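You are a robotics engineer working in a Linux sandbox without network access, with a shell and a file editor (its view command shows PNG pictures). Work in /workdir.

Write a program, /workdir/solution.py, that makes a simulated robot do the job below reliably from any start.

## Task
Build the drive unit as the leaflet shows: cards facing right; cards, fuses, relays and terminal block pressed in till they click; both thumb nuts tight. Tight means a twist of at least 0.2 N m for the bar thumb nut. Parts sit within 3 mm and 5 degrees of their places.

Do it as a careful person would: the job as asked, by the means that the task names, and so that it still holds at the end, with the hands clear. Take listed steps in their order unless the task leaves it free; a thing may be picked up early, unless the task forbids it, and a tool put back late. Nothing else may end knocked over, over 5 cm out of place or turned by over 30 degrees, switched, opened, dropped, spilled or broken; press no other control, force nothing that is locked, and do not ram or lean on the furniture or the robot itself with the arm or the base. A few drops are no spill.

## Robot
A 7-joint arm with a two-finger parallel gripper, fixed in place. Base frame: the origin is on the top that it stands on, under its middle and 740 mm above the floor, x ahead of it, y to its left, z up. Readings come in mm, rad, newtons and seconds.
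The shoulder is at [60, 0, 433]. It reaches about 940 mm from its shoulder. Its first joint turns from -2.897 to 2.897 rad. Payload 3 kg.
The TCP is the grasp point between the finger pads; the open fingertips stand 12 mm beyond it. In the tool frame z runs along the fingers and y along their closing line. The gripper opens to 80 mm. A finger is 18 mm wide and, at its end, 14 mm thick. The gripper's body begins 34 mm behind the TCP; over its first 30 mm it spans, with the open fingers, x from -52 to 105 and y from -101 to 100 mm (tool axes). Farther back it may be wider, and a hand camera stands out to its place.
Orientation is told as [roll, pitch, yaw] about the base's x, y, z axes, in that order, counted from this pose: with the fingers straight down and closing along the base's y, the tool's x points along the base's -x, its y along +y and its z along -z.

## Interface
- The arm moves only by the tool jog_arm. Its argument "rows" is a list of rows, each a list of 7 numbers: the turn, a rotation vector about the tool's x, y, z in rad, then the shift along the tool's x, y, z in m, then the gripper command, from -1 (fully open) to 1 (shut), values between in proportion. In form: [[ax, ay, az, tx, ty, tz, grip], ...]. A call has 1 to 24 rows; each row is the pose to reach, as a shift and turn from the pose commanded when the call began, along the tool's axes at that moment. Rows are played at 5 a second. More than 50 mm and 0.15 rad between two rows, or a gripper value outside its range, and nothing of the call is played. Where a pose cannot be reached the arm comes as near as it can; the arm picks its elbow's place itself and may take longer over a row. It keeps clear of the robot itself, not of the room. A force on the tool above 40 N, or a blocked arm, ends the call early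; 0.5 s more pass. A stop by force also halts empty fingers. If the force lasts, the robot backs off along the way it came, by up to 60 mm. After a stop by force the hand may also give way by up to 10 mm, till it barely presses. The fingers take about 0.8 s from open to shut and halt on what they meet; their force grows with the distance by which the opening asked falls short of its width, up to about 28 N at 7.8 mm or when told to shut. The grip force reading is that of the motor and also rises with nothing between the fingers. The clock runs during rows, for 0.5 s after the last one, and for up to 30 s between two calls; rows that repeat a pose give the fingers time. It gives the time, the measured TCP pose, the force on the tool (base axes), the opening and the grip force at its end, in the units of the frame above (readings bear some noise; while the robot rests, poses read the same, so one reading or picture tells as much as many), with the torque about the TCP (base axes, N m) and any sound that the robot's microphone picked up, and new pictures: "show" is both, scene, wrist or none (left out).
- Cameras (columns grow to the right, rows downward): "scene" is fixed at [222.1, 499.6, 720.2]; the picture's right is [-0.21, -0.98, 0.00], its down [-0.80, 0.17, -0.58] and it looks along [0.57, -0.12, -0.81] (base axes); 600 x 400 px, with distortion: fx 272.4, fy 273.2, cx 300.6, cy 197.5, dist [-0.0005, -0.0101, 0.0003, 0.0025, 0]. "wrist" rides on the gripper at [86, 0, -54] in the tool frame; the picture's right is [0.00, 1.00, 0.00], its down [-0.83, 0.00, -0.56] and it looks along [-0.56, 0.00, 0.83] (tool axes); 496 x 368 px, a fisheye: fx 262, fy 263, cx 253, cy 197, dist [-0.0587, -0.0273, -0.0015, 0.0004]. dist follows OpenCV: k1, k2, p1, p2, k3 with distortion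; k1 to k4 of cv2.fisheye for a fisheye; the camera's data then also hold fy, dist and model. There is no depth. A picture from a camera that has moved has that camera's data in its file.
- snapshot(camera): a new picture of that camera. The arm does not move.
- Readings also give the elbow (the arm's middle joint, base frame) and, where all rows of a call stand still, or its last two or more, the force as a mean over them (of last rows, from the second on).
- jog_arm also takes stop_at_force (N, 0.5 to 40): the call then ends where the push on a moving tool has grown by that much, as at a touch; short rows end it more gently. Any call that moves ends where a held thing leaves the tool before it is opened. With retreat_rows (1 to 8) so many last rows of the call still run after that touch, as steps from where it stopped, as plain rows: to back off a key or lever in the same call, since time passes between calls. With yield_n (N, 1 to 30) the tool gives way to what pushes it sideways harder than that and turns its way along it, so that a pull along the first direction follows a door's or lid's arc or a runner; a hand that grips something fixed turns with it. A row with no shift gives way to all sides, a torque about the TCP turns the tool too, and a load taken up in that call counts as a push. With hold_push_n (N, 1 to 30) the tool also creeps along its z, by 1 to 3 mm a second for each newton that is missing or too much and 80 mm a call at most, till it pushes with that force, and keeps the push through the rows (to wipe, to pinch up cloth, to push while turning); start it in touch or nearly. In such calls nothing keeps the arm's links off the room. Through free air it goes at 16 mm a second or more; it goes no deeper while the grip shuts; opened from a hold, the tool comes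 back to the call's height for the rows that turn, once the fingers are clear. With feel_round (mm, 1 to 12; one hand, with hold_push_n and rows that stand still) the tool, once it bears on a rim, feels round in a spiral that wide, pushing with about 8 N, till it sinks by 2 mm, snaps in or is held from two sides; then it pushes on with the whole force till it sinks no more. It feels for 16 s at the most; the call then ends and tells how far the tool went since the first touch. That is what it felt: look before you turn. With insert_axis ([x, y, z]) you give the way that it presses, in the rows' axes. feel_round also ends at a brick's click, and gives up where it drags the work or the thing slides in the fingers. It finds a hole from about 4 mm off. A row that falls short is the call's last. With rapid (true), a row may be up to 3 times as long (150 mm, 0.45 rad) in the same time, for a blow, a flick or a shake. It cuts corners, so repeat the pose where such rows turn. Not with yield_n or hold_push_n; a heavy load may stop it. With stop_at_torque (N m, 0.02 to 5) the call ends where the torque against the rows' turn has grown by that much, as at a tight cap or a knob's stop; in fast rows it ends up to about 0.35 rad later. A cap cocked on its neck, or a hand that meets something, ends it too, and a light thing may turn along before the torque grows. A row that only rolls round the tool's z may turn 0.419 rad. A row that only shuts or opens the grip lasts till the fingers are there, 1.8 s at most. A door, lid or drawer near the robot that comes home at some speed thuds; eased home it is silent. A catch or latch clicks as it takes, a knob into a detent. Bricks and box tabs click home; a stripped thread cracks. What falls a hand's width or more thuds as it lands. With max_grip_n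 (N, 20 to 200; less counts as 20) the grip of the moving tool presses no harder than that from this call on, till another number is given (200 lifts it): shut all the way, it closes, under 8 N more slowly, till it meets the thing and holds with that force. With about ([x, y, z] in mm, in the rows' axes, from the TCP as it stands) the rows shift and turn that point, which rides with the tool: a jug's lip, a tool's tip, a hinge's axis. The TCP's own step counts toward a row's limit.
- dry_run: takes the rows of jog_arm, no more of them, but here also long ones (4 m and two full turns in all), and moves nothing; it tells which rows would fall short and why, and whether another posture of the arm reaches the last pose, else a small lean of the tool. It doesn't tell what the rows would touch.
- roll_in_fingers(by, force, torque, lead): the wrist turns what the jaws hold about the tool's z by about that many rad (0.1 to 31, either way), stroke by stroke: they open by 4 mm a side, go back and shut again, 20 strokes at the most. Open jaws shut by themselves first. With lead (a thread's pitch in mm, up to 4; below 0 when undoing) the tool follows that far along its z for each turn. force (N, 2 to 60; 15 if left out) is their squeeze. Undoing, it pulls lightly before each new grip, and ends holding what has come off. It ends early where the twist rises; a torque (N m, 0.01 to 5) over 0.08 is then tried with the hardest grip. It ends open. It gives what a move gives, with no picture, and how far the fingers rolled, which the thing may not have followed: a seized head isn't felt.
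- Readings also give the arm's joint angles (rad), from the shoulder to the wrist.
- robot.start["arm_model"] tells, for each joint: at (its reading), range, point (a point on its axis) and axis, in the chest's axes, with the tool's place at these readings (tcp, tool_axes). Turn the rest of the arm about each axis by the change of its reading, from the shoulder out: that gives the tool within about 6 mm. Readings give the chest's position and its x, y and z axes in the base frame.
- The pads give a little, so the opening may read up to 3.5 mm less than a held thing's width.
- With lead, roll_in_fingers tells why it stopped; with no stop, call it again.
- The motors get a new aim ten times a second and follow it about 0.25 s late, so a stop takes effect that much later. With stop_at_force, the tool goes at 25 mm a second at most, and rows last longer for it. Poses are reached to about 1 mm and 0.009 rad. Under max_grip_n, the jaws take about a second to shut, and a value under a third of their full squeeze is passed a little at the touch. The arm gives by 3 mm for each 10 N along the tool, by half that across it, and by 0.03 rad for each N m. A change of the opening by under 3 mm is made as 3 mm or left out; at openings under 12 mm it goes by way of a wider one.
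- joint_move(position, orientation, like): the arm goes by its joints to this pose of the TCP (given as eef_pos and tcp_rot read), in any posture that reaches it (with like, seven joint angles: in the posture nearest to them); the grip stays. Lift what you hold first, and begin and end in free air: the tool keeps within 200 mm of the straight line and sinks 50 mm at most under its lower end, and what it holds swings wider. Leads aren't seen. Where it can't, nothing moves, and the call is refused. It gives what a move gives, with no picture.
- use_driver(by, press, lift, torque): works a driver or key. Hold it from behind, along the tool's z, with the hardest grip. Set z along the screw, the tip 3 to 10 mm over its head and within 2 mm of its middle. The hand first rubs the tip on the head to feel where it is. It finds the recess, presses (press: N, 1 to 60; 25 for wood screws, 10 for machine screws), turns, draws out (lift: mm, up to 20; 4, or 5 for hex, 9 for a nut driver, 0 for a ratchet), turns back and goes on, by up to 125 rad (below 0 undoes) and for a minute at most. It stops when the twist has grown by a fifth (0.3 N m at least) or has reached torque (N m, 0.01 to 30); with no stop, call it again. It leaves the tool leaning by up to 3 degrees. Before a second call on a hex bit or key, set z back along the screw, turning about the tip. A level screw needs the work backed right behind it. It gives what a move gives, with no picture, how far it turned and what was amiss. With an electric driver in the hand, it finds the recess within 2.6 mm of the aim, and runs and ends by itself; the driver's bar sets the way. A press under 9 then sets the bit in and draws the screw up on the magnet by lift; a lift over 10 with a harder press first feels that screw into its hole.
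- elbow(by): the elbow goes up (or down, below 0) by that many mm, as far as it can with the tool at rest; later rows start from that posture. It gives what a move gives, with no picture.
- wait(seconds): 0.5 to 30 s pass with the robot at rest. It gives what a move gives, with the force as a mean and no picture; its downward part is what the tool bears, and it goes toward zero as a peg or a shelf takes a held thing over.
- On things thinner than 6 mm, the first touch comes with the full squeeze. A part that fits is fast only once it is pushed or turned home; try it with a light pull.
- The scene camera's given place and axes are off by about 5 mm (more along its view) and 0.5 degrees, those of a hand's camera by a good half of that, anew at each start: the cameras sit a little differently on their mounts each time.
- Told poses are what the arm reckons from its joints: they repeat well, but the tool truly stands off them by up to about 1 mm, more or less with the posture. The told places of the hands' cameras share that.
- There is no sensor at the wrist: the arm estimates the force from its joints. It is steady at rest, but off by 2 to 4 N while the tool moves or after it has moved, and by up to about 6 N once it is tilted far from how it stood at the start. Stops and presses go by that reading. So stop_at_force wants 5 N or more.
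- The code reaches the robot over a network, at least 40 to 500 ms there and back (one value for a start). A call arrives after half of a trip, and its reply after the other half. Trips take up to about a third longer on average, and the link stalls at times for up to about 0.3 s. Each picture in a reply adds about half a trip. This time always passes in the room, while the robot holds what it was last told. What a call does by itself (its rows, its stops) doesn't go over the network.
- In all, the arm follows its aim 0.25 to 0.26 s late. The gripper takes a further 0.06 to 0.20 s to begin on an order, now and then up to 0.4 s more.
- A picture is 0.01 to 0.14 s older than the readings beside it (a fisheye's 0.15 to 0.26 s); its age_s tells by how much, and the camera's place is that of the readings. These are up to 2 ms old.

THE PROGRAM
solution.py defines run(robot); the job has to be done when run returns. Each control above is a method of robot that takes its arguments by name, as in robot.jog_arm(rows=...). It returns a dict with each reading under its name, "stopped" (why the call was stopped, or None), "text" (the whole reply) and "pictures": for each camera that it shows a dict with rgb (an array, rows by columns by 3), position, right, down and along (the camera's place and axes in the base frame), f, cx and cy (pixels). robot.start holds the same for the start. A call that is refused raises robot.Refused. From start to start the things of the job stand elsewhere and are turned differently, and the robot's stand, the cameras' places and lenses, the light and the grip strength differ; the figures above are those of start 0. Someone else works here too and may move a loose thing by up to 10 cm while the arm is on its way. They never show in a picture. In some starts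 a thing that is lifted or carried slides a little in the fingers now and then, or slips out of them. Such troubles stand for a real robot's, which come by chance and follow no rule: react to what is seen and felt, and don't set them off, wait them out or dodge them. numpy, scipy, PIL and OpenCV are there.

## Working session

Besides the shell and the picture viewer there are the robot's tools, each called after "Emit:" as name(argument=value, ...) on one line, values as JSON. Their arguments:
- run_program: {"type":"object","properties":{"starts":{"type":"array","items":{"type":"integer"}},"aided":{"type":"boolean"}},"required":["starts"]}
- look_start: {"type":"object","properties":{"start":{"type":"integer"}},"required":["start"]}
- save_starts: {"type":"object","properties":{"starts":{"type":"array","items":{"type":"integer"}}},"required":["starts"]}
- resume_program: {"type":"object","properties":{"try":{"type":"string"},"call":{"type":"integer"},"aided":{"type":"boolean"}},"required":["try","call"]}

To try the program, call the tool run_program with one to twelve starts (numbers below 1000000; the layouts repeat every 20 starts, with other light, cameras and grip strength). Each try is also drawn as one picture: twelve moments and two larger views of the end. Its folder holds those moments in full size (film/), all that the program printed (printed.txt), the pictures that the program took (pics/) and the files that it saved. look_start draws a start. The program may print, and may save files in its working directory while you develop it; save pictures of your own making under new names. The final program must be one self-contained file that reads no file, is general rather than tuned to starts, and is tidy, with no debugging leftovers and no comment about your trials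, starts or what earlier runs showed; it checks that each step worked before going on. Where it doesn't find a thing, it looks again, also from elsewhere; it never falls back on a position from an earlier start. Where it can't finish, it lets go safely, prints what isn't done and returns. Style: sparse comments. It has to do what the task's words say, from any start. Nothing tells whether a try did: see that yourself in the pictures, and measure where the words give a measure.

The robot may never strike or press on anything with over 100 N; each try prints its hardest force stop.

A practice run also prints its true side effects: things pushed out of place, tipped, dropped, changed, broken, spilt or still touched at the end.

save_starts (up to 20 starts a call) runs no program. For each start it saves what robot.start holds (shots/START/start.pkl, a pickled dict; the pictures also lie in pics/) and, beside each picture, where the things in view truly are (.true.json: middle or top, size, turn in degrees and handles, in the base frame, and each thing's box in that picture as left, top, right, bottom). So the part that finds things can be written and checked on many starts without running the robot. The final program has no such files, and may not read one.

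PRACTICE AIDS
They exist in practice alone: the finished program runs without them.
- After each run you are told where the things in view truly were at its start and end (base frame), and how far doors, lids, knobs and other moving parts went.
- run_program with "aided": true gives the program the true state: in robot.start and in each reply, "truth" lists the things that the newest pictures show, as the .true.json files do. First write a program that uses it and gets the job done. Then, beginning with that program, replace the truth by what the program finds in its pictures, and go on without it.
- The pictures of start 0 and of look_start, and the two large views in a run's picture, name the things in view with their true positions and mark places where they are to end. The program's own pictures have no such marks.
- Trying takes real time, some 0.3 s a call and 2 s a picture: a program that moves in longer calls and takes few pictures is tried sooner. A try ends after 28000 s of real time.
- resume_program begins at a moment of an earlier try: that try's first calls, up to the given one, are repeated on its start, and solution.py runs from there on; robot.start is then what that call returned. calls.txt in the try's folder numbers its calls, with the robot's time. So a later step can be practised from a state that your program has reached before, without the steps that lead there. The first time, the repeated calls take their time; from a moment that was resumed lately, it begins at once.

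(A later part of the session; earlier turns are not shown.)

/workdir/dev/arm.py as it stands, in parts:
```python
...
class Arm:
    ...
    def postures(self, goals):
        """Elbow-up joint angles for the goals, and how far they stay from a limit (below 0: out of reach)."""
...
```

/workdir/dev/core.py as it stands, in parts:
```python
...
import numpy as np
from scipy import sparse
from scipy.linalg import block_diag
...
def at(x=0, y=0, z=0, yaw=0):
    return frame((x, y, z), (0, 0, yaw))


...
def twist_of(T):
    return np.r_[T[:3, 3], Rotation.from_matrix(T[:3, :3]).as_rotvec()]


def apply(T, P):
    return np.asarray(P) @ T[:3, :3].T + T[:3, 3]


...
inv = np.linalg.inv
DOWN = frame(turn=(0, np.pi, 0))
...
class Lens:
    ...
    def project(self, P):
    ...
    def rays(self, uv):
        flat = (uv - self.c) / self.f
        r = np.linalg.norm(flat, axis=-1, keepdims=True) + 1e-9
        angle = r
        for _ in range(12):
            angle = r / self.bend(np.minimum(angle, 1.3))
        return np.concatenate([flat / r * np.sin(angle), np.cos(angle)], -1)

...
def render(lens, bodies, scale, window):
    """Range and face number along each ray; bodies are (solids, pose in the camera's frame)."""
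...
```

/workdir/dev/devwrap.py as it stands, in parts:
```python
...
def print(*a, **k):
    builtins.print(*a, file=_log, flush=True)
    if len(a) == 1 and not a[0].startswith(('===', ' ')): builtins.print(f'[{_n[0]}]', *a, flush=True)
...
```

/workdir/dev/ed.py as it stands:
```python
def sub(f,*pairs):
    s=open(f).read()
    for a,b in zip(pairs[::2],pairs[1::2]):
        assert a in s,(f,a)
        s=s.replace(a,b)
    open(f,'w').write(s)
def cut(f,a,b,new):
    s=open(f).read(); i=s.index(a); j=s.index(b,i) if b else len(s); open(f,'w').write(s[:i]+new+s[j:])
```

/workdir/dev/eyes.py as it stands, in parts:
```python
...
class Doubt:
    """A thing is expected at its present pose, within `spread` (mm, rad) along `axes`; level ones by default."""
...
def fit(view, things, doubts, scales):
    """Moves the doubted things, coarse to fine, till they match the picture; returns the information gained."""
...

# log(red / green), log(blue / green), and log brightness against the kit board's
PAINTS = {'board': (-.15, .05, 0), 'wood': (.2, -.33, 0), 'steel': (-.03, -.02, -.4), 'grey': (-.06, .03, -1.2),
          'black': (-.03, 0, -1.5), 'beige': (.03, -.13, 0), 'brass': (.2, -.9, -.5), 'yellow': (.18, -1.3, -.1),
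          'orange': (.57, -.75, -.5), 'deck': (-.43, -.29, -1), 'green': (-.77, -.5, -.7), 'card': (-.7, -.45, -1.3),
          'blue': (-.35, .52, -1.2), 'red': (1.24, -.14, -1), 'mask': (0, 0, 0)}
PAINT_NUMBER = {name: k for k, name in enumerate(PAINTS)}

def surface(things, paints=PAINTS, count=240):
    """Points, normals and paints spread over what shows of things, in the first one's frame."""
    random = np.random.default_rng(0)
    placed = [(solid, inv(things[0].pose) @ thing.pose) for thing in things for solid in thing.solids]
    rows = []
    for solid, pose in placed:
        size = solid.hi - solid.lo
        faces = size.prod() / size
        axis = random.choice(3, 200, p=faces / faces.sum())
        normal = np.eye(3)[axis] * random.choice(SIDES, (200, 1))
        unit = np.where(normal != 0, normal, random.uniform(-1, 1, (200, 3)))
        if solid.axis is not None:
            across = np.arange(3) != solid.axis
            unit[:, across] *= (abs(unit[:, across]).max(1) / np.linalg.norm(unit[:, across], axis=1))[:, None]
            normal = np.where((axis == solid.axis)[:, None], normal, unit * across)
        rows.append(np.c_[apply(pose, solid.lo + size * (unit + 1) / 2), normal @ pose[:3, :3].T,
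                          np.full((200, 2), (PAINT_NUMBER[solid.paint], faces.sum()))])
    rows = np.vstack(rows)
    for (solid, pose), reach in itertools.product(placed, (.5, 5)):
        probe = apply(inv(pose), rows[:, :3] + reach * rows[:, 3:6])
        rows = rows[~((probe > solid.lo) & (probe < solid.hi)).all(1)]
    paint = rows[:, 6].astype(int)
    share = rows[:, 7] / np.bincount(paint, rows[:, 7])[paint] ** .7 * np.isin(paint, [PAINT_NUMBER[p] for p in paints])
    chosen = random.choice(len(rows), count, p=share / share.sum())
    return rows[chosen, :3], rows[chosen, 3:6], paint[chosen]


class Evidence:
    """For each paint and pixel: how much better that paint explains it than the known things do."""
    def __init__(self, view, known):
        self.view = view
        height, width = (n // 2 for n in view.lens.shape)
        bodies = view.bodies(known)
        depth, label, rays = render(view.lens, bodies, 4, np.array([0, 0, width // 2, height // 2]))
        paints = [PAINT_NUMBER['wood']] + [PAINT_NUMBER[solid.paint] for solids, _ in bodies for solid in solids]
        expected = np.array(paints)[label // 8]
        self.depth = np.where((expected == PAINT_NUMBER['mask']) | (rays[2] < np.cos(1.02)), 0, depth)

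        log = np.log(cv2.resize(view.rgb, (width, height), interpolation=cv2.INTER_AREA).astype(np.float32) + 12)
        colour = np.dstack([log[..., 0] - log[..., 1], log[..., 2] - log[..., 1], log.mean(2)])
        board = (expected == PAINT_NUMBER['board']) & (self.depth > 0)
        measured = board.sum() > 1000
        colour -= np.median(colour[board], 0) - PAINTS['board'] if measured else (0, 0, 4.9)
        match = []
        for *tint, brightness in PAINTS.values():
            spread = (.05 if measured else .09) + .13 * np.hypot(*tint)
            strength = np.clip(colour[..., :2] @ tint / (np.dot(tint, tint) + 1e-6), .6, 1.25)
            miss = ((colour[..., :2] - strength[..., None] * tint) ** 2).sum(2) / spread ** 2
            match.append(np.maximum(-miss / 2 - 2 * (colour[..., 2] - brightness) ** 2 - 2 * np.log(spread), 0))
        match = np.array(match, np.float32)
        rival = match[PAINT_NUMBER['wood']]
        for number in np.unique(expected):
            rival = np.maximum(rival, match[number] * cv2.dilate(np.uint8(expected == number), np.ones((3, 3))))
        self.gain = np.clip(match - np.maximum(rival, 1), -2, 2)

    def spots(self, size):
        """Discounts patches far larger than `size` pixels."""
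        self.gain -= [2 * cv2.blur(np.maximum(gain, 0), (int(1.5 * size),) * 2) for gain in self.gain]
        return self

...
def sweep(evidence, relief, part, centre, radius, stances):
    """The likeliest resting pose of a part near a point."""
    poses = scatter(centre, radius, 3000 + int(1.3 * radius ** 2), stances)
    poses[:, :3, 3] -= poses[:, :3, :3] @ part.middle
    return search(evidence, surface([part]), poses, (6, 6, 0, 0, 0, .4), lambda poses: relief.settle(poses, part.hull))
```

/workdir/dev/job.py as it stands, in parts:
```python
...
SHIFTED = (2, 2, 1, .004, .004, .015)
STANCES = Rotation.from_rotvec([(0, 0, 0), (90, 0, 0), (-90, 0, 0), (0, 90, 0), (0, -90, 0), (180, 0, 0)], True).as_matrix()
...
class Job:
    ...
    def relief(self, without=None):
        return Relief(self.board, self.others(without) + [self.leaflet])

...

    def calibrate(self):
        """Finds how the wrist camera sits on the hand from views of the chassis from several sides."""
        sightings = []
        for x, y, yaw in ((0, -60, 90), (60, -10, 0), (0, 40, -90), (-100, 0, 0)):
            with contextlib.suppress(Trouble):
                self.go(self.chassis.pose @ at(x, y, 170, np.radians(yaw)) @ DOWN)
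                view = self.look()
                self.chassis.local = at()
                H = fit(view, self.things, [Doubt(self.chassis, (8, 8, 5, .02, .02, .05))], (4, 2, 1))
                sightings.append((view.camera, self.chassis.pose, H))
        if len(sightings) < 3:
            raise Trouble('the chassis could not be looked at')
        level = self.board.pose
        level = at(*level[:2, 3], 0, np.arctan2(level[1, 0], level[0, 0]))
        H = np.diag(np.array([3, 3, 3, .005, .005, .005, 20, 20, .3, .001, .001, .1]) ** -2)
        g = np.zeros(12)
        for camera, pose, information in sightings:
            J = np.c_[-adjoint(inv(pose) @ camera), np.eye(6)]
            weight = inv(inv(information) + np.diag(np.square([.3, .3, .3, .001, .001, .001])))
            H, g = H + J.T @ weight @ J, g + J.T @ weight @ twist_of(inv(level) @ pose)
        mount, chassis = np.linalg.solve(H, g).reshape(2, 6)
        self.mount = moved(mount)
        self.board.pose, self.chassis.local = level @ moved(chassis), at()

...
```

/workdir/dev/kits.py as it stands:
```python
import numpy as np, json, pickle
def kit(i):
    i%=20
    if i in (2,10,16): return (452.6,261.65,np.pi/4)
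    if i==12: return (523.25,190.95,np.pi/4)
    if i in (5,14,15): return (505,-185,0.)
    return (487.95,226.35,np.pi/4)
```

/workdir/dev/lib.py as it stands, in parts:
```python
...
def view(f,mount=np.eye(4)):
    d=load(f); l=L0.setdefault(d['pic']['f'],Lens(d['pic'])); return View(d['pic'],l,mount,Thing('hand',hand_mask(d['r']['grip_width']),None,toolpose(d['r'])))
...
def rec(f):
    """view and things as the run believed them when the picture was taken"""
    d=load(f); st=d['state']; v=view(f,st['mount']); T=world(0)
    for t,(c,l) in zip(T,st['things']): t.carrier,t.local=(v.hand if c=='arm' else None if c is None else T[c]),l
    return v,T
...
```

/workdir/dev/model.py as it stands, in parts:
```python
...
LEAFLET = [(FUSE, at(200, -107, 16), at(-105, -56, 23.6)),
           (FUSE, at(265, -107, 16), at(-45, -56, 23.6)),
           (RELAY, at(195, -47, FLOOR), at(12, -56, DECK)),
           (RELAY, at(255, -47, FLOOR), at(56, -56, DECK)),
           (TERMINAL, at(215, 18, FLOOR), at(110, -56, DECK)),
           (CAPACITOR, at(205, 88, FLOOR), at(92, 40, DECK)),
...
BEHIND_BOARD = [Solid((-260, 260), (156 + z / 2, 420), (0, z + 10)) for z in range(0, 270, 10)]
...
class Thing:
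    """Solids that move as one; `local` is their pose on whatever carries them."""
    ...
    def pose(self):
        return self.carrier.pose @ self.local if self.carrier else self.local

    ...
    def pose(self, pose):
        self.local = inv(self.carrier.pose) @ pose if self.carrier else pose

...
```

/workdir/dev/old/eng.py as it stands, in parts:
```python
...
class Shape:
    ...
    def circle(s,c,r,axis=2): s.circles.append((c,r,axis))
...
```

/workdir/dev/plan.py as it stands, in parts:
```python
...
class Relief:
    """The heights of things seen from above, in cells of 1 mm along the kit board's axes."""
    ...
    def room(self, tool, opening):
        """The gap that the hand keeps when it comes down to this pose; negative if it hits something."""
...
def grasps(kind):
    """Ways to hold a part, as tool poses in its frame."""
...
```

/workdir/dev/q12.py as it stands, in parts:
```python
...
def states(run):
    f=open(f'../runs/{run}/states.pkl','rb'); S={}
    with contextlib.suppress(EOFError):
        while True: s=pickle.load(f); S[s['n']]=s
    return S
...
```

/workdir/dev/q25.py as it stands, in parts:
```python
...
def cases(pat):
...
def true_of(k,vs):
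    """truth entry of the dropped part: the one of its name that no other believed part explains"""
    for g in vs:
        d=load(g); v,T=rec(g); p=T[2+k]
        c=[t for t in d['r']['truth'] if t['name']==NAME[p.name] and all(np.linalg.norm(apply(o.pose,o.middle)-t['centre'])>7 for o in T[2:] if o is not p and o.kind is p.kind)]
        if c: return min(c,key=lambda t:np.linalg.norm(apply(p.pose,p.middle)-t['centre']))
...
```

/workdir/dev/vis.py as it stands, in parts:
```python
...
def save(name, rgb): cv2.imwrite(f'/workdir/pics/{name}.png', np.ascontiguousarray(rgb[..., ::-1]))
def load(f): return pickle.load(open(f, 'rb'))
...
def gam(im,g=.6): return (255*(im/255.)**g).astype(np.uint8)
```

```bash
cd /workdir/runs && grep -B9 -A22 "not where it was" 022_start22/log.txt | cut -c1-200; grep -B6 -A3 "not where it was" 022_start28/log.txt | cut -c1-200; grep hunt 022_start28/log.txt | grep -v "^[0-9]" | cut -c1-200
```

```text
480 dry every row is in reach 0.2s
   grasp (array([150.,   0.,   0.]), array([ 0. , -0. , 18.5]), 26)
481 dry every row is in reach 0.6s
   grasp (array([ 30.,   0., -10.]), array([-1.1, -0.7, 18.4]), 26)
482 709s pick.go 16 tcp [314.3 -46.6  86.9] F [-0.2  1.1 -0. ] w 36.2 q [ 0.5  1.3  0.2  1.  -0.1  0.8 -0.7] 
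483 710s look.look 1 tcp [314.5 -46.6  87.2] F [-0.4  1.1  0.1] w 36.2 
   fit thumb nut [ 0.4  0.6 -0.  -0.  -0.   0. ] 0.1s
   fit thumb nut [ 1.6  2.  -0.  -0.  -0.   0. ] kit board [-0.8 -0.1  1.1 -2.2  4.7  0.8] chassis [ 0.   0.   0.  -0.   0.1 -0. ] 0.5s
   like thumb nut [1]
thumb nut: it is not where it was; trying again
484 711s install.recover 1 tcp [314.5 -46.6  87.2] F [-0.3  1.  -0. ] w 36.2 
   truth [('bar thumb nut', [624.0, 470.0, 16.0], 50.0, 0)]
485 714s install.recover 6 tcp [314.4 -46.1 137.8] F [ 1.4  1.3 -1.1] w 36.2 
   truth [('bar thumb nut', [624.0, 470.0, 16.0], 50.0, 0)]
486 716s hunt.go 8 tcp [269.9 -47.4 230.6] F [0.8 2.  0.2] w 36.2 q [ 0.5  0.9  0.1  1.3 -0.1  1.  -0.1] 
487 717s look.look 1 tcp [269.8 -47.5 230.5] F [0.6 1.4 0. ] w 36.2 
   fit kit board [-1.1  1.3 -0.7 -4.6  1.5 -3.4] chassis [ 1.8 -0.7  0.2  0.6 -0.6  2.1] 0.3s
   hunt 1.8253008 [267.73  24.16   9.29  -0.    -0.     2.32]
488 720s hunt.go 6 tcp [246.  -15.4 151. ] F [1.3 0.4 1.6] w 36.2 q [ 0.6  0.9  0.1  1.5 -0.1  0.8 -0.1] 
489 721s look.look 1 tcp [245.9 -15.5 150.9] F [1.3 0.2 1.5] w 36.2 
   fit kit board [-0.1 -0.5  0.1 -0.2 -0.9  1. ] chassis [-0.4 -0.3  0.2  1.8  0.9  4.8] 0.2s
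   hunt 1.7548149 [267.98  24.46   8.96  -0.    -0.     2.34]
   fit thumb nut [ 0.8 -1.  -0.   0.3 -0.2  0. ] 0.1s
   colour 1.4
   fit thumb nut [  0.8  -0.    0.2   0.1 -38.4  -0. ] 0.1s
   colour 1.39
   fit thumb nut [ 0.6  0.  -2.5 -0.  36.4 -0. ] 0.2s
   colour 1.21
   fit thumb nut [ 0.   0.4  1.  36.1  0.1  0. ] 0.2s
   colour 1.52
   fit thumb nut [  -0.    -1.     0.2 -110.2   -0.1    0. ] 0.2s
   colour 1.51
   grasp (array([90.,  0.,  0.]), array([-0., -0., 30.]), 22)
67 125s pick.go 16 tcp [194.9 -47.5  96.6] F [-0.8  2.8 -0. ] w 32.5 q [ 0.2  0.9  0.3  1.6 -0.4  0.7 -1.6] 
68 126s look.look 1 tcp [194.9 -47.5  96.9] F [-0.9  2.8  0.2] w 32.5 
   fit relay [ 2.1 -0.5 -0.   0.1  0.1 17.5] 0.1s
   fit relay [ 7.5 -0.8 -0.  -0.1 -0.3 52. ] kit board [-0.2  0.3  0.6  1.9  3.2 -0.9] chassis [ 0.3 -0.6  0.2 -2.3 -0.5  0.8] 3.8s
   like relay [29]
relay: it is not where it was; trying again
69 130s install.recover 1 tcp [194.9 -47.5  96.8] F [-1.   2.8  0.1] w 32.5 
   truth [('brake relay', [688.0, 321.0, 26.0], 49.0, 0)]
70 132s install.recover 6 tcp [195.1 -47.1 147.6] F [-0.1  0.3 -2.8] w 32.5 
   hunt 0.2507116 [  31.47 -104.37   19.1     2.19    0.06   -2.19]
   hunt 0.0 [-185.   -111.14    6.92   -0.     -0.      0.9 ]
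   hunt 0.30635637 [234.74 -73.86  22.12   1.17  -1.28  -1.28]
   hunt 0.42716113 [207.31 -75.12   8.19  -0.     0.     2.09]
   hunted [0.11 0.63 0.4  0.4  0.47 0.47 0.33] [-2.2   1.05  0.12  0.01 -0.31 -0.15 -1.26] [208.2  -74.95   8.2   -0.    -0.     0.06]
```

```bash
cd /workdir/dev && export OMP_NUM_THREADS=1 OPENBLAS_NUM_THREADS=1 && cat > off.py <<'E'
from lib import *
class FakeRobot:
    Refused=RuntimeError
    def __init__(s,start): s.start=start
def job_at(run,n):
    """a Job with the beliefs of a run after call n; nothing moves"""
    j=Job(FakeRobot(pickle.load(open(f'/workdir/runs/{run}/start.pkl','rb'))))
    f=open(f'/workdir/runs/{run}/states.pkl','rb')
    with contextlib.suppress(EOFError):
        while True:
            st=pickle.load(f)
            if st['n']>n: break
    j.mount=st['mount']
    for t,(c,l) in zip(j.things,st['things']): t.carrier,t.local=(None if c is None else j.arm if c=='arm' else j.things[c]),l
    for p,fl in zip(j.parts,st['flags']): p.lost,p.leaning,p.blocked=fl
    j.arm.jaws=lambda o:None; j.arm.can_follow=lambda w:True
    return j
E
cat > q27.py <<'E'
from off import *
j=job_at('022_start27',95); p=j.parts[3]; rel=j.relief(p); seat=j.chassis.pose@p.seat
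print(twist_of(j.board.pose)*U,twist_of(j.chassis.local)*U, twist_of(p.local))
for g in grasps(p.kind):
    if g.cost<2.5:
        e=p.pose@g.pose,seat@g.pose
        print(Rotation.from_matrix((g.pose @ inv(DOWN))[:3, :3]).as_euler('ZXY', degrees=True).round(),g.pose[2,3].round(1),rel.room(e[0],g.width+10),rel.room(e[1],g.width+6),j.arm.postures(e)[1])
E
python3 q27.py
```

```text
[487.87 227.42   0.08   2.11   1.06 787.16] [ 0.01 -0.08  0.67  9.22  5.55  8.61] [255. -47.   8.   0.   0.   0.]
[90.  0. -5.] 30.0 12 -1 [0.38 0.94]
[90.  0. -5.] 31.5 12 -1 [0.39 0.94]
[90.  0.  5.] 30.0 12 -1 [0.45 0.83]
[90.  0.  5.] 31.5 12 -1 [0.46 0.83]
[ 90.   0. -10.] 29.9 12 -1 [0.33 0.93]
[ 90.   0. -10.] 31.4 12 -1 [0.34 0.94]
[90.  0. 10.] 29.9 12 -1 [0.47 0.8 ]
[90.  0. 10.] 31.4 12 -1 [0.48 0.8 ]
[ 90.   0. -15.] 29.9 12 -1 [0.27 0.92]
[90.  0. 15.] 29.9 12 -1 [0.49 0.78]
[ 90.   0. -22.] 29.7 12 -1 [0.15 0.87]
[90.  0. 22.] 29.7 12 -1 [0.49 0.77]
[90.  0.  0.] 30.0 12 -1 [0.42 0.88]
[90.  0.  0.] 31.5 12 -1 [0.43 0.88]
[-90.   0.  -5.] 30.0 12 -1 [0.45 0.75]
[-90.   0.  -5.] 31.5 12 -1 [0.46 0.75]
[-90.   0.   5.] 30.0 12 -1 [0.38 0.94]
[-90.   0.   5.] 31.5 12 -1 [0.39 0.94]
[-90.   0. -10.] 29.9 7 -1 [0.47 0.61]
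[-90.   0. -10.] 31.4 7 -1 [0.48 0.61]
[-90.   0.  10.] 29.9 12 -1 [0.33 0.93]
[-90.   0.  10.] 31.4 12 -1 [0.34 0.94]
[-90.   0. -15.] 29.9 -1 -1 [0.49 0.45]
[-90.   0.  15.] 29.9 12 -1 [0.27 0.92]
[-90.   0. -22.] 29.7 -1 -1 [0.36 0.22]
[-90.   0.  22.] 29.7 12 -1 [0.15 0.87]
[-90.   0.   0.] 30.0 12 -1 [0.42 0.88]
[-90.   0.   0.] 31.5 12 -1 [0.43 0.88]
[-0.  0. -5.] 30.0 12 -1 [0.54 0.75]
[-0.  0.  5.] 30.0 12 -1 [0.27 0.94]
[ -0.   0. -10.] 29.9 12 -1 [0.57 0.63]
[-0.  0. 10.] 29.9 12 -1 [0.02 0.92]
[ -0.   0. -15.] 29.9 12 -1 [0.58 0.5 ]
[-0.  0. 15.] 29.9 7 -1 [-1.   0.9]
[-0.  0.  0.] 30.0 12 -1 [0.42 0.88]
[-180.    0.   -5.] 30.0 12 -1 [0.26 0.17]
[-180.    0.    5.] 30.0 12 -1 [0.22 0.06]
[180.   0. -10.] 29.9 12 -1 [0.02 0.21]
[180.   0.  10.] 29.9 12 -1 [0.19 0.02]
[180.   0. -15.] 29.9 7 -1 [-1.    0.21]
[180.   0.  15.] 29.9 12 -1 [0.14 0.04]
[180.   0.   0.] 30.0 12 -1 [0.25 0.12]
```

```bash
cd /workdir/dev && cat > q28.py <<'E'
from lib import *
import glob,sys
for run,name in (('022_start22','bar thumb nut'),('022_start28','brake relay')):
    last=None
    for g in sorted(glob.glob(f'../runs/{run}/v*.pkl')):
        d=load(g); c=[tuple(np.round(t['centre']).astype(int).tolist()) for t in d['r']['truth'] if t['name']==name]
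        c=[x for x in c if x[0]>600]
        if c!=last and c: print(run,g[-8:-4],d['r']['time'],d['who'][-2:],c); last=c
E
python3 q28.py | head -50; grep -n "=== part" ../runs/022_start22/log.txt | cut -c1-60 | tail -4; grep -A12 "=== part 14" ../runs/022_start22/log.txt | cut -c1-120 | head -0
```

```text
022_start22 0003 5.9 ['find_kit', 'look'] [(708, 451, 16), (662, 497, 16)]
022_start22 0099 170.6 ['pick', 'look'] [(624, 470, 16), (662, 497, 16)]
022_start22 0127 211.3 ['pick', 'look'] [(624, 470, 16), (663, 497, 16)]
022_start22 0500 752.3 ['align', 'look'] [(663, 497, 16)]
022_start28 0003 5.4 ['find_kit', 'look'] [(659, 331, 26), (701, 373, 26)]
022_start28 0068 125.9 ['pick', 'look'] [(688, 321, 26), (701, 373, 26)]
022_start28 0089 188.5 ['align', 'look'] [(701, 373, 26)]
022_start28 0109 217.7 ['pick', 'look'] [(702, 373, 26)]
585:=== part 12 axis card call 408 real 813s cpu 86s
632:=== part 13 clamp bar call 443 real 884s cpu 93s
676:=== part 14 thumb nut call 473 real 933s cpu 98s
826:=== part 15 thumb nut call 546 real 1258s cpu 115s
```

```bash
cd /workdir/dev && export OMP_NUM_THREADS=1 && cat q26.py | head -30; cat > q29.py <<'E'
from lib import *
import glob
fs=[f for f in sorted(glob.glob('../runs/022_start28/v*.pkl')) if 'hunt' in load(f)['who']]
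ims=[load(f)['pic']['rgb'] for f in fs]
save('q8',np.vstack([np.hstack(ims[:2]),np.hstack(ims[2:4])]))
E
python3 q29.py
```

```text
from lib import *
import sys
ims=[]
for a in sys.argv[1:]:
    f,k=a.split(':'); v,T=rec(f'../runs/{f}.pkl'); p=T[2+int(k)]; O=[t for t in T if t is not p]
    fit(v,O,[Doubt(T[0],SHIFTED),Doubt(T[1],SHIFTED)],(2,)); e=Evidence(v,O); paints=np.unique(surface([p])[2]); g=e.gain[paints].max(0)
    ims.append(np.vstack([gam(v.rgb,.7),cv2.cvtColor(cv2.resize(np.uint8((g+2)*63),(496,368)),cv2.COLOR_GRAY2RGB)]))
save('q8',np.hstack(ims))
```

View /workdir/pics/q8.png

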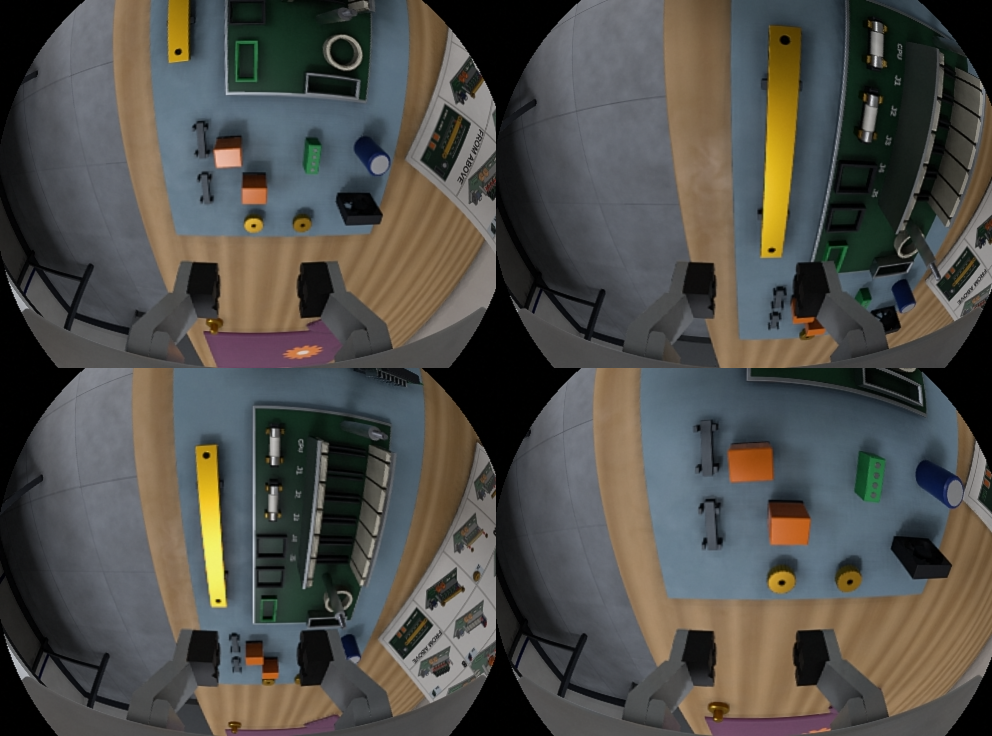

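```bash
cd /workdir/dev && export OMP_NUM_THREADS=1 OPENBLAS_NUM_THREADS=1 && cp job.py old/job_022.py && cp eyes.py old/eyes_022.py && cp plan.py old/plan_022.py && cp model.py old/model_022.py && cat > b1.py <<'E'
"""collect single-view detection cases: (view file, part, true centre, dropped?)"""
from q25 import *
C=[]; rng=np.random.default_rng(0)
for run,k,n,vs in cases('021'):
    t=true_of(k,vs)
    if not t or not vs: continue
    v,T=rec(vs[0]); P=apply(inv(v.camera),t['centre']); uv=v.lens.project(P)
    if abs(uv-(248,150)).max()<140: C.append((vs[0],k,np.array(t['centre']),1))
for run in ('021_start2','021_start3','021_start5','021_start12','022_start22','022_start28'):
    fs=[f for f in sorted(glob.glob(f'/workdir/runs/{run}/v*.pkl')) if (lambda d:'hunt' in d['who'] and d['r']['eef_pos'][2]>200)(load(f))]
    seen={}
    for f in rng.permutation(fs):
        v,T=rec(f); d=load(f)
        for k,p in enumerate(T[2:]):
            c=apply(p.pose,p.middle); uv=v.lens.project(apply(inv(v.camera),c))
            if p.carrier is T[0] and seen.get(k,0)<1 and abs(uv-(248,140)).max()<115 and np.linalg.norm(p.local-p.home)<3 and any(np.linalg.norm(c-t['centre'])<5 for t in d['r']['truth']):
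                seen[k]=1; C.append((str(f),k,c,0))
C.append(('/workdir/runs/022_start28/v0072.pkl',2,np.array([688.,321,26]),1))
pickle.dump(C,open('cases1.pkl','wb')); print(len(C),sum(c[3] for c in C),np.bincount([c[1] for c in C]))
E
ls ../runs/022_start28/v007*; python3 b1.py
cat > b2.py <<'E'
from lib import *
import sys
from multiprocessing import Pool
if len(sys.argv)>1: exec(open(sys.argv[1]).read())
def one(c):
    f,k,true,dropped=c; v,T=rec(f); p=T[2+k]; O=[t for t in T if t is not p]; rng=np.random.default_rng(k)
    # forget stray parts that the run had lost track of
    fit(v,O,[Doubt(T[0],SHIFTED),Doubt(T[1],SHIFTED)],(2,))
    centre=apply(p.pose,p.middle) if dropped else true+np.r_[rng.uniform(-60,60,2),0]
    rel=Relief(T[0],O+[Thing('l',BEHIND_BOARD,T[0],at())]); t=time.time()
    e=Evidence(v,O).spots(np.linalg.norm(np.ptp(p.hull,axis=0)))
    rough,q=sweep([e],rel,p,centre,170,STANCES)
    return np.linalg.norm((apply(rough,p.middle)-true)[:2]),q,time.time()-t,apply(inv(T[0].pose)@rough,p.middle)
C=pickle.load(open('cases1.pkl','rb'))
with Pool(2) as P: R=P.map(one,C)
for name in dict.fromkeys(k.name for k,_,_ in LEAFLET):
    r=[(r,c,i) for i,(r,c) in enumerate(zip(R,C)) if LEAFLET[c[1]][0].name==name]
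    ok=[x for x in r if x[0][0]<(25 if 'card' in name or 'bar' in name else 12)]
    print(name,len(ok),'/',len(r),'q',np.round(np.percentile([x[0][1] for x in ok] or [0],(0,25,50)),2),'bad',[(x[2],x[1][3],round(float(x[0][1]),2),*x[0][3][:2].round().astype(int).tolist()) for x in r if not any(x is y for y in ok)])
print(np.mean([r[2] for r in R]))
E
time python3 b2.py
```

```text
../runs/022_start28/v0072.pkl
../runs/022_start28/v0074.pkl
../runs/022_start28/v0076.pkl
../runs/022_start28/v0078.pkl
108 47 [ 5  8  9  8  8  8  9  2  4  4  6  4  7  8  8 10]
fuse 12 / 13 q [0.72 1.01 1.23] bad [(26, 1, 0.45, 254, -106)]
relay 9 / 17 q [0.61 1.19 1.26] bad [(2, 1, 0.5, -11, 7), (3, 1, 1.11, 48, -107), (15, 1, 0.0, -41, -69), (16, 1, 1.01, 189, -46), (27, 1, 0.53, -27, -3), (38, 1, 0.0, -65, -33), (49, 0, 1.62, 278, -47), (107, 1, 0.26, 13, -106)]
terminal block 8 / 8 q [1.4  1.52 1.6 ] bad []
capacitor 1 / 8 q [1.8 1.8 1.8] bad [(5, 1, 1.51, 158, 112), (18, 1, 1.18, 184, 84), (30, 1, 1.44, 184, 92), (51, 0, 1.68, 214, 104), (65, 0, 1.44, 185, 76), (74, 0, 1.64, 209, 103), (89, 0, 1.39, 187, 74)]
fan 4 / 9 q [1.25 1.44 1.56] bad [(55, 0, 1.49, 294, 99), (66, 0, 1.64, 293, 97), (75, 0, 1.45, 297, 105), (90, 0, 1.44, 296, 98), (104, 0, 1.56, 291, 99)]
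processor card 2 / 2 q [0.8  0.91 1.02] bad []
axis card 7 / 25 q [0.47 0.82 0.92] bad [(9, 1, 0.88, -96, -43), (20, 1, 0.49, -75, 10), (46, 0, 0.5, -281, 246), (47, 0, 0.42, -150, -47), (48, 0, 0.53, -304, 213), (58, 0, 0.39, -195, -245), (59, 0, 1.07, -269, 44), (60, 0, 1.05, -269, 44), (61, 0, 1.07, -269, 44), (62, 0, 1.05, -269, 44), (78, 0, 0.11, -357, 18), (82, 0, 0.66, -401, 114), (83, 0, 0.78, -405, 123), (84, 0, 0.56, -122, -35), (86, 0, 0.0, -433, -57), (94, 0, 0.0, -459, -97), (98, 0, 0.37, -377, 217), (99, 0, 0.19, -96, 34)]
clamp bar 5 / 8 q [1.12 1.15 1.35] bad [(22, 1, 0.55, -121, -95), (44, 1, 1.43, -104, -87), (72, 0, 1.75, -48, -127)]
thumb nut 12 / 18 q [0.74 1.   1.09] bad [(11, 1, 0.0, 53, -24), (23, 1, 0.0, 111, 17), (24, 1, 0.0, 56, 42), (34, 1, 0.2, 204, -58), (45, 1, 0.67, 164, -57), (100, 0, 1.73, 268, 25)]
0.7771307296223111
real	0m57.169s
user	1m36.305s
sys	0m11.728s
```

```bash
cd /workdir/dev && export OMP_NUM_THREADS=1 OPENBLAS_NUM_THREADS=1 && cat > b3.py <<'E'
from lib import *
import glob
rng=np.random.default_rng(0); D={}
for run in sorted(glob.glob('../runs/022*')+glob.glob('../runs/020*')+glob.glob('../runs/019*')):
    if run.endswith(('t22','t28')): continue
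    fs=sorted(glob.glob(run+'/v*.pkl'))
    fs=[f for f in fs if load(f)['who'][-2] in('calibrate','pick') ][1:]
    for f in rng.permutation(fs)[:8]:
        v,T=rec(f); fit(v,T,[Doubt(T[0],(8,8,3,.01,.01,.02)),Doubt(T[1],SHIFTED)],(4,2,))
        bodies=v.bodies(T); dep,lab,rays=render(v.lens,bodies,4,np.array([0,0,124,92]))
        paints=np.array([1]+[PAINT_NUMBER[s.paint] for ss,_ in bodies for s in ss])[lab//8]
        log=np.log(cv2.resize(v.rgb,(248,184),interpolation=cv2.INTER_AREA).astype(np.float32)+12)
        col=np.dstack([log[...,0]-log[...,1],log[...,2]-log[...,1],log.mean(2)]); ok=rays[2]>np.cos(.9)
        b=(paints==0)&ok
        if b.sum()<1000: continue
        col-=np.median(col[b],0)-PAINTS['board']
        for n,k in PAINT_NUMBER.items():
            m=(cv2.erode(np.uint8(paints==k),np.ones((3,3)))>0)&ok; x=col[m]
            if len(x): D.setdefault(n,[]).append(x[rng.integers(len(x),size=min(len(x),80))])
D={n:np.vstack(x) for n,x in D.items()}; pickle.dump(D,open('cols.pkl','wb'))
ims=[]
for n,x in D.items():
    if n=='mask': continue
    t=np.array(PAINTS[n][:2]); u=t/np.linalg.norm(t) if np.linalg.norm(t)>.14 else np.array([1,0.]); w=np.array([-u[1],u[0]])
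    im=np.zeros((300,200,3),np.uint8)
    for X,Y,oy in ((x[:,:2]@u,x[:,2],0),(x[:,:2]@u,x[:,:2]@w*3-1,150)):
        px=np.clip(50+X*80,0,199).astype(int); py=np.clip(40-Y*40,0,149).astype(int)+oy
        np.add.at(im[...,1],(py,px),0); h=np.zeros((300,200)); np.add.at(h,(py,px),1); im[...,1]|=np.uint8(np.minimum(np.sqrt(h)*70,255))
    im[:,50,0]=120; im[40,:,0]=120; im[230,:,0]=120; im[:,0]=200; cv2.circle(im,(int(50+t@u*80),int(40-PAINTS[n][2]*40)),3,(255,0,0),-1); cv2.putText(im,n,(100,14),0,.5,(255,255,255)); ims.append(im)
save('q8',np.vstack([np.hstack(ims[:7]),np.hstack(ims[7:])]))
E
python3 b3.py
```

```text
(no output)
```

View /workdir/pics/q8.png

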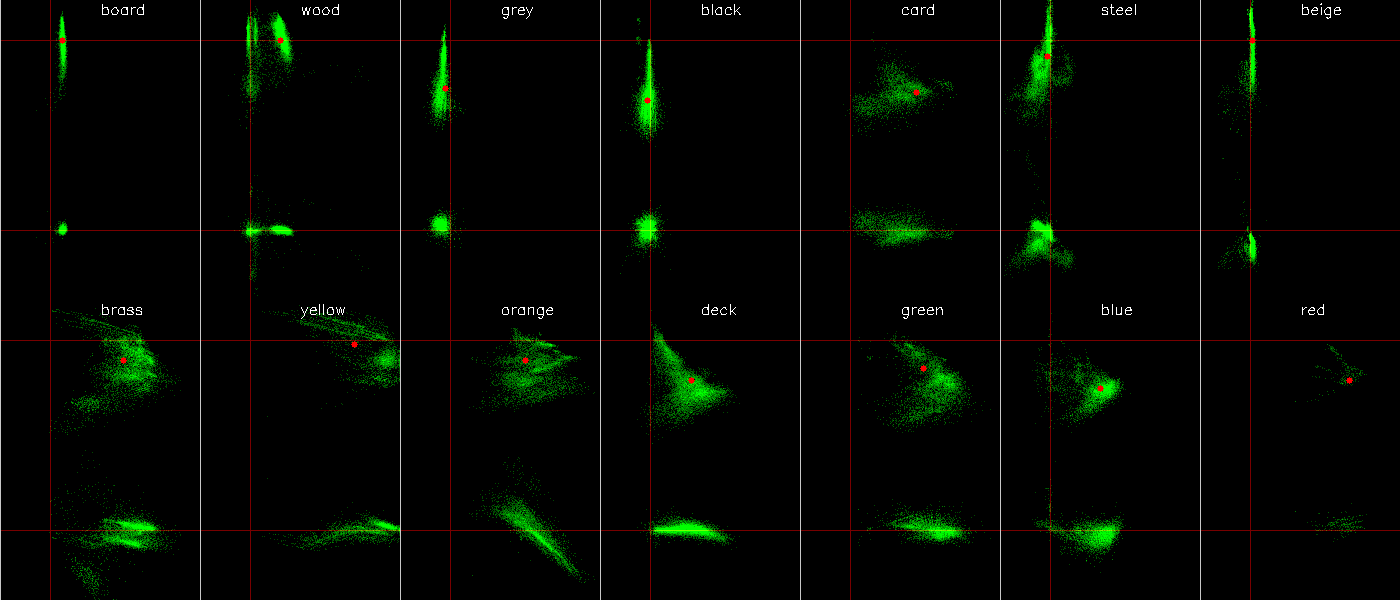

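```bash
cd /workdir/dev && export OMP_NUM_THREADS=1 OPENBLAS_NUM_THREADS=1 && cat > b3.py <<'E'
from lib import *
import glob
rng=np.random.default_rng(0); D={}; M=[]
for run in sorted(glob.glob('../runs/022*')+glob.glob('../runs/020*')+glob.glob('../runs/019*')):
    if run.endswith(('t22','t28')): continue
    fs=sorted(glob.glob(run+'/v*.pkl'))
    fs=[f for f in fs if load(f)['who'][-2] in('calibrate','pick') ][1:]; m=[]
    for f in rng.permutation(fs)[:9]:
        v,T=rec(f); fit(v,T,[Doubt(T[0],(8,8,3,.01,.01,.02)),Doubt(T[1],SHIFTED)],(4,2,))
        bodies=v.bodies(T); dep,lab,rays=render(v.lens,bodies,4,np.array([0,0,124,92]))
        paints=np.array([1]+[PAINT_NUMBER[s.paint] for ss,_ in bodies for s in ss])[lab//8]
        col=cv2.resize(v.rgb,(248,184),interpolation=cv2.INTER_AREA).astype(np.float32); ok=rays[2]>np.cos(.9)
        b=(paints==0)&ok
        if b.sum()<1000: continue
        med=np.median(col[b],0); m.append(med)
        P=apply(inv(T[0].pose)@v.camera,np.moveaxis(rays*(-v.camera[2,3]/np.minimum(np.tensordot(v.camera[2,:3],rays,1),-.01)),0,-1))
        for n,k in PAINT_NUMBER.items():
            mm=(cv2.erode(np.uint8(paints==k),np.ones((3,3)))>0)&ok
            if n=='wood': mm&=(abs(P[...,0])<400)&(abs(P[...,1]+12)<175)
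            x=col[mm]
            if len(x): x=x[rng.integers(len(x),size=min(len(x),80))]; D.setdefault(n,[]).append(np.c_[x,np.tile(med,(len(x),1))])
    print(run[8:],np.mean(m,0).round(),np.std(np.log(m).mean(1)).round(2),np.median(np.vstack(D['wood'][-5:])[:,:3],0),end=' | ')
D={n:np.vstack(x) for n,x in D.items()}; pickle.dump(D,open('cols.pkl','wb'))
E
python3 b3.py
```

```text
019_start1 [ 79.  93. 102.] 0.23 [144.  113.   80.5] | 019_start11 [ 95. 109. 114.] 0.19 [133.5 102.5  68. ] | 019_start12 [75. 89. 94.] 0.22 [114.  88.  59.] | 
numpy/_core/fromnumeric.py:3860: RuntimeWarning: Mean of empty slice.
  return _methods._mean(a, axis=axis, dtype=dtype,
numpy/_core/_methods.py:144: RuntimeWarning: invalid value encountered in scalar divide
  ret = ret.dtype.type(ret / rcount)
Traceback (most recent call last):
  File "/workdir/dev/b3.py", line 22, in <module>
    print(run[8:],np.mean(m,0).round(),np.std(np.log(m).mean(1)).round(2),np.median(np.vstack(D['wood'][-5:])[:,:3],0),end=' | ')
                                              ~~~~~~~~~~~~~~^^^
numpy.exceptions.AxisError: axis 1 is out of bounds for array of dimension 1
```

```bash
cd /workdir/dev && export OMP_NUM_THREADS=1 OPENBLAS_NUM_THREADS=1 && sed -i 's/^    print(run\[8:\],.*/    if m: print(run[17:],np.mean(m,0).round(),np.std(np.log(m).mean(1)).round(2),np.median(np.vstack(D["wood"][-5:])[:,:3],0).round(),end=" | ")/' b3.py && python3 b3.py; cat > b4.py <<'E'
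from lib import *
from scipy import ndimage, optimize
D=pickle.load(open('cols.pkl','rb')); BOARD=np.array([85.,100,106])
def tone(rgb):
    log=np.log(np.maximum(rgb,0)+12); return np.stack([log[...,0]-log[...,1],log[...,2]-log[...,1],log.mean(-1)],-1)
LO,STEP,SH=np.array([-1.6,-2.6,2.4]),np.array([.04,.04,.2]),(88,96,18)
def cell(rgb): return np.ravel_multi_index(np.moveaxis(((tone(rgb)-LO)/STEP).astype(int),-1,0),SH,'clip')
r=np.random.default_rng(0); N=40000; n=r.normal(size=(N,9)); u=r.random(N)
def dens(rgb,shine,shade,gam=2.2,tint=.025):
    d=np.exp(.3*n[:,0]+shade*np.log(u))[:,None]; s=np.exp(shine+1.6*n[:,1])[:,None]*d
    x=255*np.minimum(d*(np.abs(rgb)/255)**gam+s,1)**(1/gam)*(1+tint*n[:,2:5])+1.5*n[:,5:8]
    return ndimage.gaussian_filter(np.bincount(cell(x),minlength=np.prod(SH)).reshape(SH)/N,(.7,.7,1)).ravel()
for name,x in D.items():
    if name=='mask': continue
    x=x[:,:3]*BOARD/x[:,3:]; c=cell(x); f=lambda p:-np.log(dens(p[:3]*30,p[3],abs(p[4]))[c]+3e-6).mean()
    p0=np.r_[np.percentile(x,75,0)/30,-6,.8]; res=optimize.minimize(f,p0,method='Nelder-Mead',options=dict(maxfev=250,initial_simplex=np.vstack([p0,p0+np.diag([.3,.3,.3,1,.3])])))
    print(name,(res.x[:3]*30).round(),res.x[3:].round(1),round(res.fun,2))
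E
echo; time python3 b4.py
```

```text
1 [ 79.  93. 102.] 0.23 [144. 113.  80.] | 11 [ 95. 109. 114.] 0.19 [134. 102.  68.] | 12 [75. 89. 94.] 0.22 [114.  88.  59.] | 14 [ 84. 101. 109.] 0.18 [152. 122.  86.] | 17 [100. 113. 115.] 0.22 [145. 110.  71.] | 5 [110. 131. 137.] 0.21 [163. 132.  91.] | 6 [71. 87. 96.] 0.15 [117.  94.  64.] | 7 [105. 121. 124.] 0.12 [159. 126.  84.] | 9 [ 95. 106. 106.] 0.18 [169. 129.  84.] | 0 [104. 121. 126.] 0.17 [194. 154. 106.] | 13 [ 97. 111. 113.] 0.19 [136. 104.  66.] | 18 [ 87. 102. 116.] 0.14 [139. 110.  81.] | 19 [ 87. 104. 110.] 0.2 [128. 102.  71.] | 8 [103. 119. 125.] 0.19 [149. 117.  80.] | 9 [ 91. 102. 102.] 0.16 [130.  98.  61.] | 21 [106. 117. 118.] 0.13 [156. 118.  80.] | 23 [71. 82. 86.] 0.11 [109.  84.  55.] | 25 [67. 87. 98.] 0.17 [92. 79. 55.] | 27 [ 84. 101. 107.] 0.14 [143. 114.  77.] | 32 [ 83.  99. 103.] 0.14 [115.  92.  62.] | 34 [ 84.  98. 101.] 0.21 [138. 110.  76.] | 
board [ 98. 116. 123.] [-8.9  0.3] 3.92
wood [162. 127.  85.] [-5.5  0.4] 4.78
grey [56. 62. 66.] [-6.5  1.7] 5.6
black [6. 8. 9.] [-5.6  0.9] 5.89
card [10. 39. 20.] [-7.6  1.1] 6.79
steel [69. 87. 85.] [-2.4  1.8] 6.7
beige [161. 156. 137.] [-7.2  1.5] 5.71
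brass [126.  97.  19.] [-6.3  0.9] 7.59
yellow [246. 191.  11.] [-5.1  0.9] 7.67
orange [145.  68.  12.] [-6.4  0.9] 7.48
deck [14. 40. 22.] [-5.5  0.8] 6.44
green [16. 72. 31.] [-7.1  1. ] 6.7
blue [10. 22. 51.] [-7.6  1.2] 6.75
red [150.  25.  19.] [-5.7  1.2] 7.05
real	0m15.119s
user	0m12.354s
sys	0m2.739s
```

```bash
cd /workdir/dev && export OMP_NUM_THREADS=1 OPENBLAS_NUM_THREADS=1 && cat > b4.py <<'E'
from lib import *
from scipy import ndimage, optimize
exec(open('b4a.py').read())
for name,x in D.items():
    if name=='mask': continue
    matt=name in('board','wood')
    x=x[:,:3]*BOARD/x[:,3:]; c=cell(x); f=lambda p:-np.log(dens(p[:3]*30,-8 if matt else -6.2,.35 if matt else 1.1)[c]+3e-6).mean()
    p0=np.percentile(x,85,0)/30; res=optimize.minimize(f,p0,method='Nelder-Mead',options=dict(maxfev=150,initial_simplex=np.vstack([p0,p0+np.diag([.3,.3,.3])])))
    print(f"'{name}': {tuple((res.x*30).round().astype(int).tolist())},",round(res.fun,2),end=' ')
E
cat > b4a.py <<'E'
D=pickle.load(open('cols.pkl','rb')); BOARD=np.array([85.,100,106])
def tone(rgb):
    log=np.log(np.maximum(rgb,0)+12); return np.stack([log[...,0]-log[...,1],log[...,2]-log[...,1],log.mean(-1)],-1)
LO,STEP,SH=np.array([-1.6,-2.6,2.4]),np.array([.04,.04,.2]),(88,96,18)
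def cell(rgb): return np.ravel_multi_index(np.moveaxis(((tone(rgb)-LO)/STEP).astype(int),-1,0),SH,'clip')
r=np.random.default_rng(0); N=40000; n=r.normal(size=(N,9)); u=r.random(N)
def dens(rgb,shine,shade,gam=2.2,tint=.025):
    d=np.exp(.3*n[:,0]+shade*np.log(u))[:,None]; s=np.exp(shine+2*n[:,1])[:,None]*d
    x=255*np.minimum(d*(np.abs(rgb)/255)**gam+s,1)**(1/gam)*(1+tint*n[:,2:5])+1.5*n[:,5:8]
    return ndimage.gaussian_filter(np.bincount(cell(x),minlength=np.prod(SH)).reshape(SH)/N,(.7,.7,1)).ravel()
E
python3 b4.py
```

```text
'board': (96, 113, 121), 3.92 'wood': (154, 122, 83), 4.8 'grey': (55, 62, 66), 5.71 'black': (11, 12, 13), 5.88 'card': (11, 44, 23), 6.99 'steel': (110, 119, 116), 7.2 'beige': (189, 183, 161), 5.81 'brass': (133, 103, 21), 7.63 'yellow': (279, 215, -17), 7.77 'orange': (155, 73, 13), 7.53 'deck': (16, 42, 24), 6.47 'green': (16, 78, 34), 6.8 'blue': (9, 23, 54), 6.89 'red': (145, 25, 19), 7.1 
```

```bash
cd /workdir/dev && export OMP_NUM_THREADS=1 OPENBLAS_NUM_THREADS=1 && python3 - <<'E'
from ed import *
cut('eyes.py',"# log(red / green)","def surface(",'''# Colours in good light, in a picture whose kit board is on the whole USUAL_BOARD.
USUAL_BOARD = (85, 100, 106)
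PAINTS = {'board': (96, 113, 121), 'wood': (154, 122, 83), 'steel': (110, 119, 116), 'grey': (55, 62, 66),
          'black': (11, 12, 13), 'beige': (189, 183, 161), 'brass': (133, 103, 21), 'yellow': (255, 200, 12),
          'orange': (155, 73, 13), 'deck': (16, 42, 24), 'green': (16, 78, 34), 'card': (11, 44, 23),
          'blue': (9, 23, 54), 'red': (145, 25, 19), 'mask': (0, 0, 0)}
PAINT_NUMBER = {name: k for k, name in enumerate(PAINTS)}
TONES = (88, 96, 18)


def tone(rgb):
    """Numbers colours by their tint and brightness."""
    red, green, blue = np.moveaxis(np.log(np.maximum(rgb, 0) + 12), -1, 0)
    steps = 25 * (red - green) + 40, 25 * (blue - green) + 65, (red + green + blue) / .6 - 12
    return np.ravel_multi_index(np.array(steps, int), TONES, 'clip')


@functools.lru_cache(None)
def palette(cast):
    """How often each paint shows as each tone, in shade and glare and under a colour cast of that size."""
    random = np.random.default_rng(0)
    normal, lit = random.normal(size=(40000, 8)), random.random((40000, 1))
    table = []
    for name, rgb in PAINTS.items():
        shade, gloss = (.35, -8) if name in ('board', 'wood') else (1.1, -6.2)
        light = np.exp(.3 * normal[:, :1]) * lit ** shade * ((np.array(rgb) / 255) ** 2.2 + np.exp(gloss + 2 * normal[:, 1:2]))
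        seen = 255 * np.minimum(light, 1) ** (1 / 2.2) * (1 + cast * normal[:, 2:5]) + 1.5 * normal[:, 5:]
        counts = np.bincount(tone(seen), minlength=np.prod(TONES)).reshape(TONES)
        table.append(ndimage.gaussian_filter(counts / len(seen), (.7, .7, 1)).ravel())
    return np.float32(table)


''')
cut('eyes.py',"        log = np.log(cv2.resize(view.rgb","    def spots(",'''        image = cv2.resize(view.rgb, (width, height), interpolation=cv2.INTER_AREA).astype(np.float32)
        board = (expected == PAINT_NUMBER['board']) & (self.depth > 0)
        if board.sum() > 1000:
            match = palette(.025)[:, tone(image * USUAL_BOARD / np.median(image[board], 0))]
        else:
            match = palette(.07)[:, tone(image)]
        rival = np.where(cv2.erode(np.uint8(board), np.ones((3, 3))), F2, F3)
        for number in np.unique(expected):
            rival = np.maximum(rival, match[number] * cv2.dilate(np.uint8(expected == number), np.ones((3, 3))))
        self.gain = np.float32(np.clip(np.log((match + F1) / rival), -2, 2))

''')
sub('eyes.py',"TONES = (88, 96, 18)","TONES = (88, 96, 18)\nF1, F2, F3 = 2e-5, 3e-5, 2e-4")
sub('core.py',"from scipy import sparse","from scipy import ndimage, sparse")
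sub('b2.py',"(25 if 'card' in name or 'bar' in name else 12)","(70 if 'bar' in name else 35 if 'card' in name else 28)")
sub('b2.py',"    # forget","    if np.linalg.norm(apply(inv(v.camera),true))>330: return 0,9,0,np.zeros(3)\n    # forget")
E
time python3 b2.py
```

```text
fuse 13 / 13 q [1.44 1.58 1.64] bad []
relay 16 / 17 q [0.54 0.91 1.29] bad [(16, 1, 1.12, 55, -107)]
terminal block 8 / 8 q [0.64 0.94 1.17] bad []
capacitor 8 / 8 q [1.52 1.55 1.65] bad []
fan 9 / 9 q [1.33 1.67 9.  ] bad []
processor card 2 / 2 q [0.9  0.91 0.91] bad []
axis card 10 / 25 q [0.57 0.6  0.68] bad [(9, 1, 0.56, -89, -40), (43, 1, 0.61, -112, -43), (46, 0, 0.54, -281, 272), (47, 0, 1.34, -206, -62), (48, 0, 1.26, -203, -62), (58, 0, 0.64, -178, 58), (59, 0, 1.04, -270, 42), (60, 0, 1.0, -270, 42), (61, 0, 1.0, -270, 42), (62, 0, 1.02, -270, 42), (82, 0, 0.75, -412, 185), (83, 0, 0.88, -400, 108), (84, 0, 0.93, -4, 36), (86, 0, 0.76, -239, 174), (98, 0, 1.31, -223, 52)]
clamp bar 5 / 8 q [0.76 0.8  0.86] bad [(44, 1, 0.66, -136, -89), (52, 0, 1.75, -83, -131), (72, 0, 1.96, -92, -126)]
thumb nut 13 / 18 q [0.57 0.97 9.  ] bad [(12, 1, 0.75, 273, -55), (23, 1, 1.56, 262, -48), (24, 1, 1.35, 264, -58), (35, 1, 1.22, 313, -45), (100, 0, 1.73, 269, 25)]
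0.6186281486793801
real	0m45.476s
user	1m18.029s
sys	0m8.709s
```

```bash
cd /workdir/dev && export OMP_NUM_THREADS=1 OPENBLAS_NUM_THREADS=1 && cat > b5.py <<'E'
from lib import *
import sys
C=pickle.load(open('cases1.pkl','rb')); ims=[]
for a in sys.argv[1:]:
    f,k,true,_=C[int(a)]; v,T=rec(f); p=T[2+k]; O=[t for t in T if t is not p]
    fit(v,O,[Doubt(T[0],SHIFTED),Doubt(T[1],SHIFTED)],(2,)); e=Evidence(v,O); paints=np.bincount(surface([p])[2]).argmax(); g=e.gain[paints]
    im=gam(v.rgb,.7).copy(); cv2.circle(im,v.lens.project(apply(inv(v.camera),true)).round().astype(int),25,(255,0,0),1)
    ims.append(np.vstack([im[:300,50:450],cv2.cvtColor(cv2.resize(np.uint8((g+2)*63),(496,368)),cv2.COLOR_GRAY2RGB)[:300,50:450]]))
save('q8',np.hstack(ims))
E
python3 b5.py 9 43 82 4
```

```text
(no output)
```

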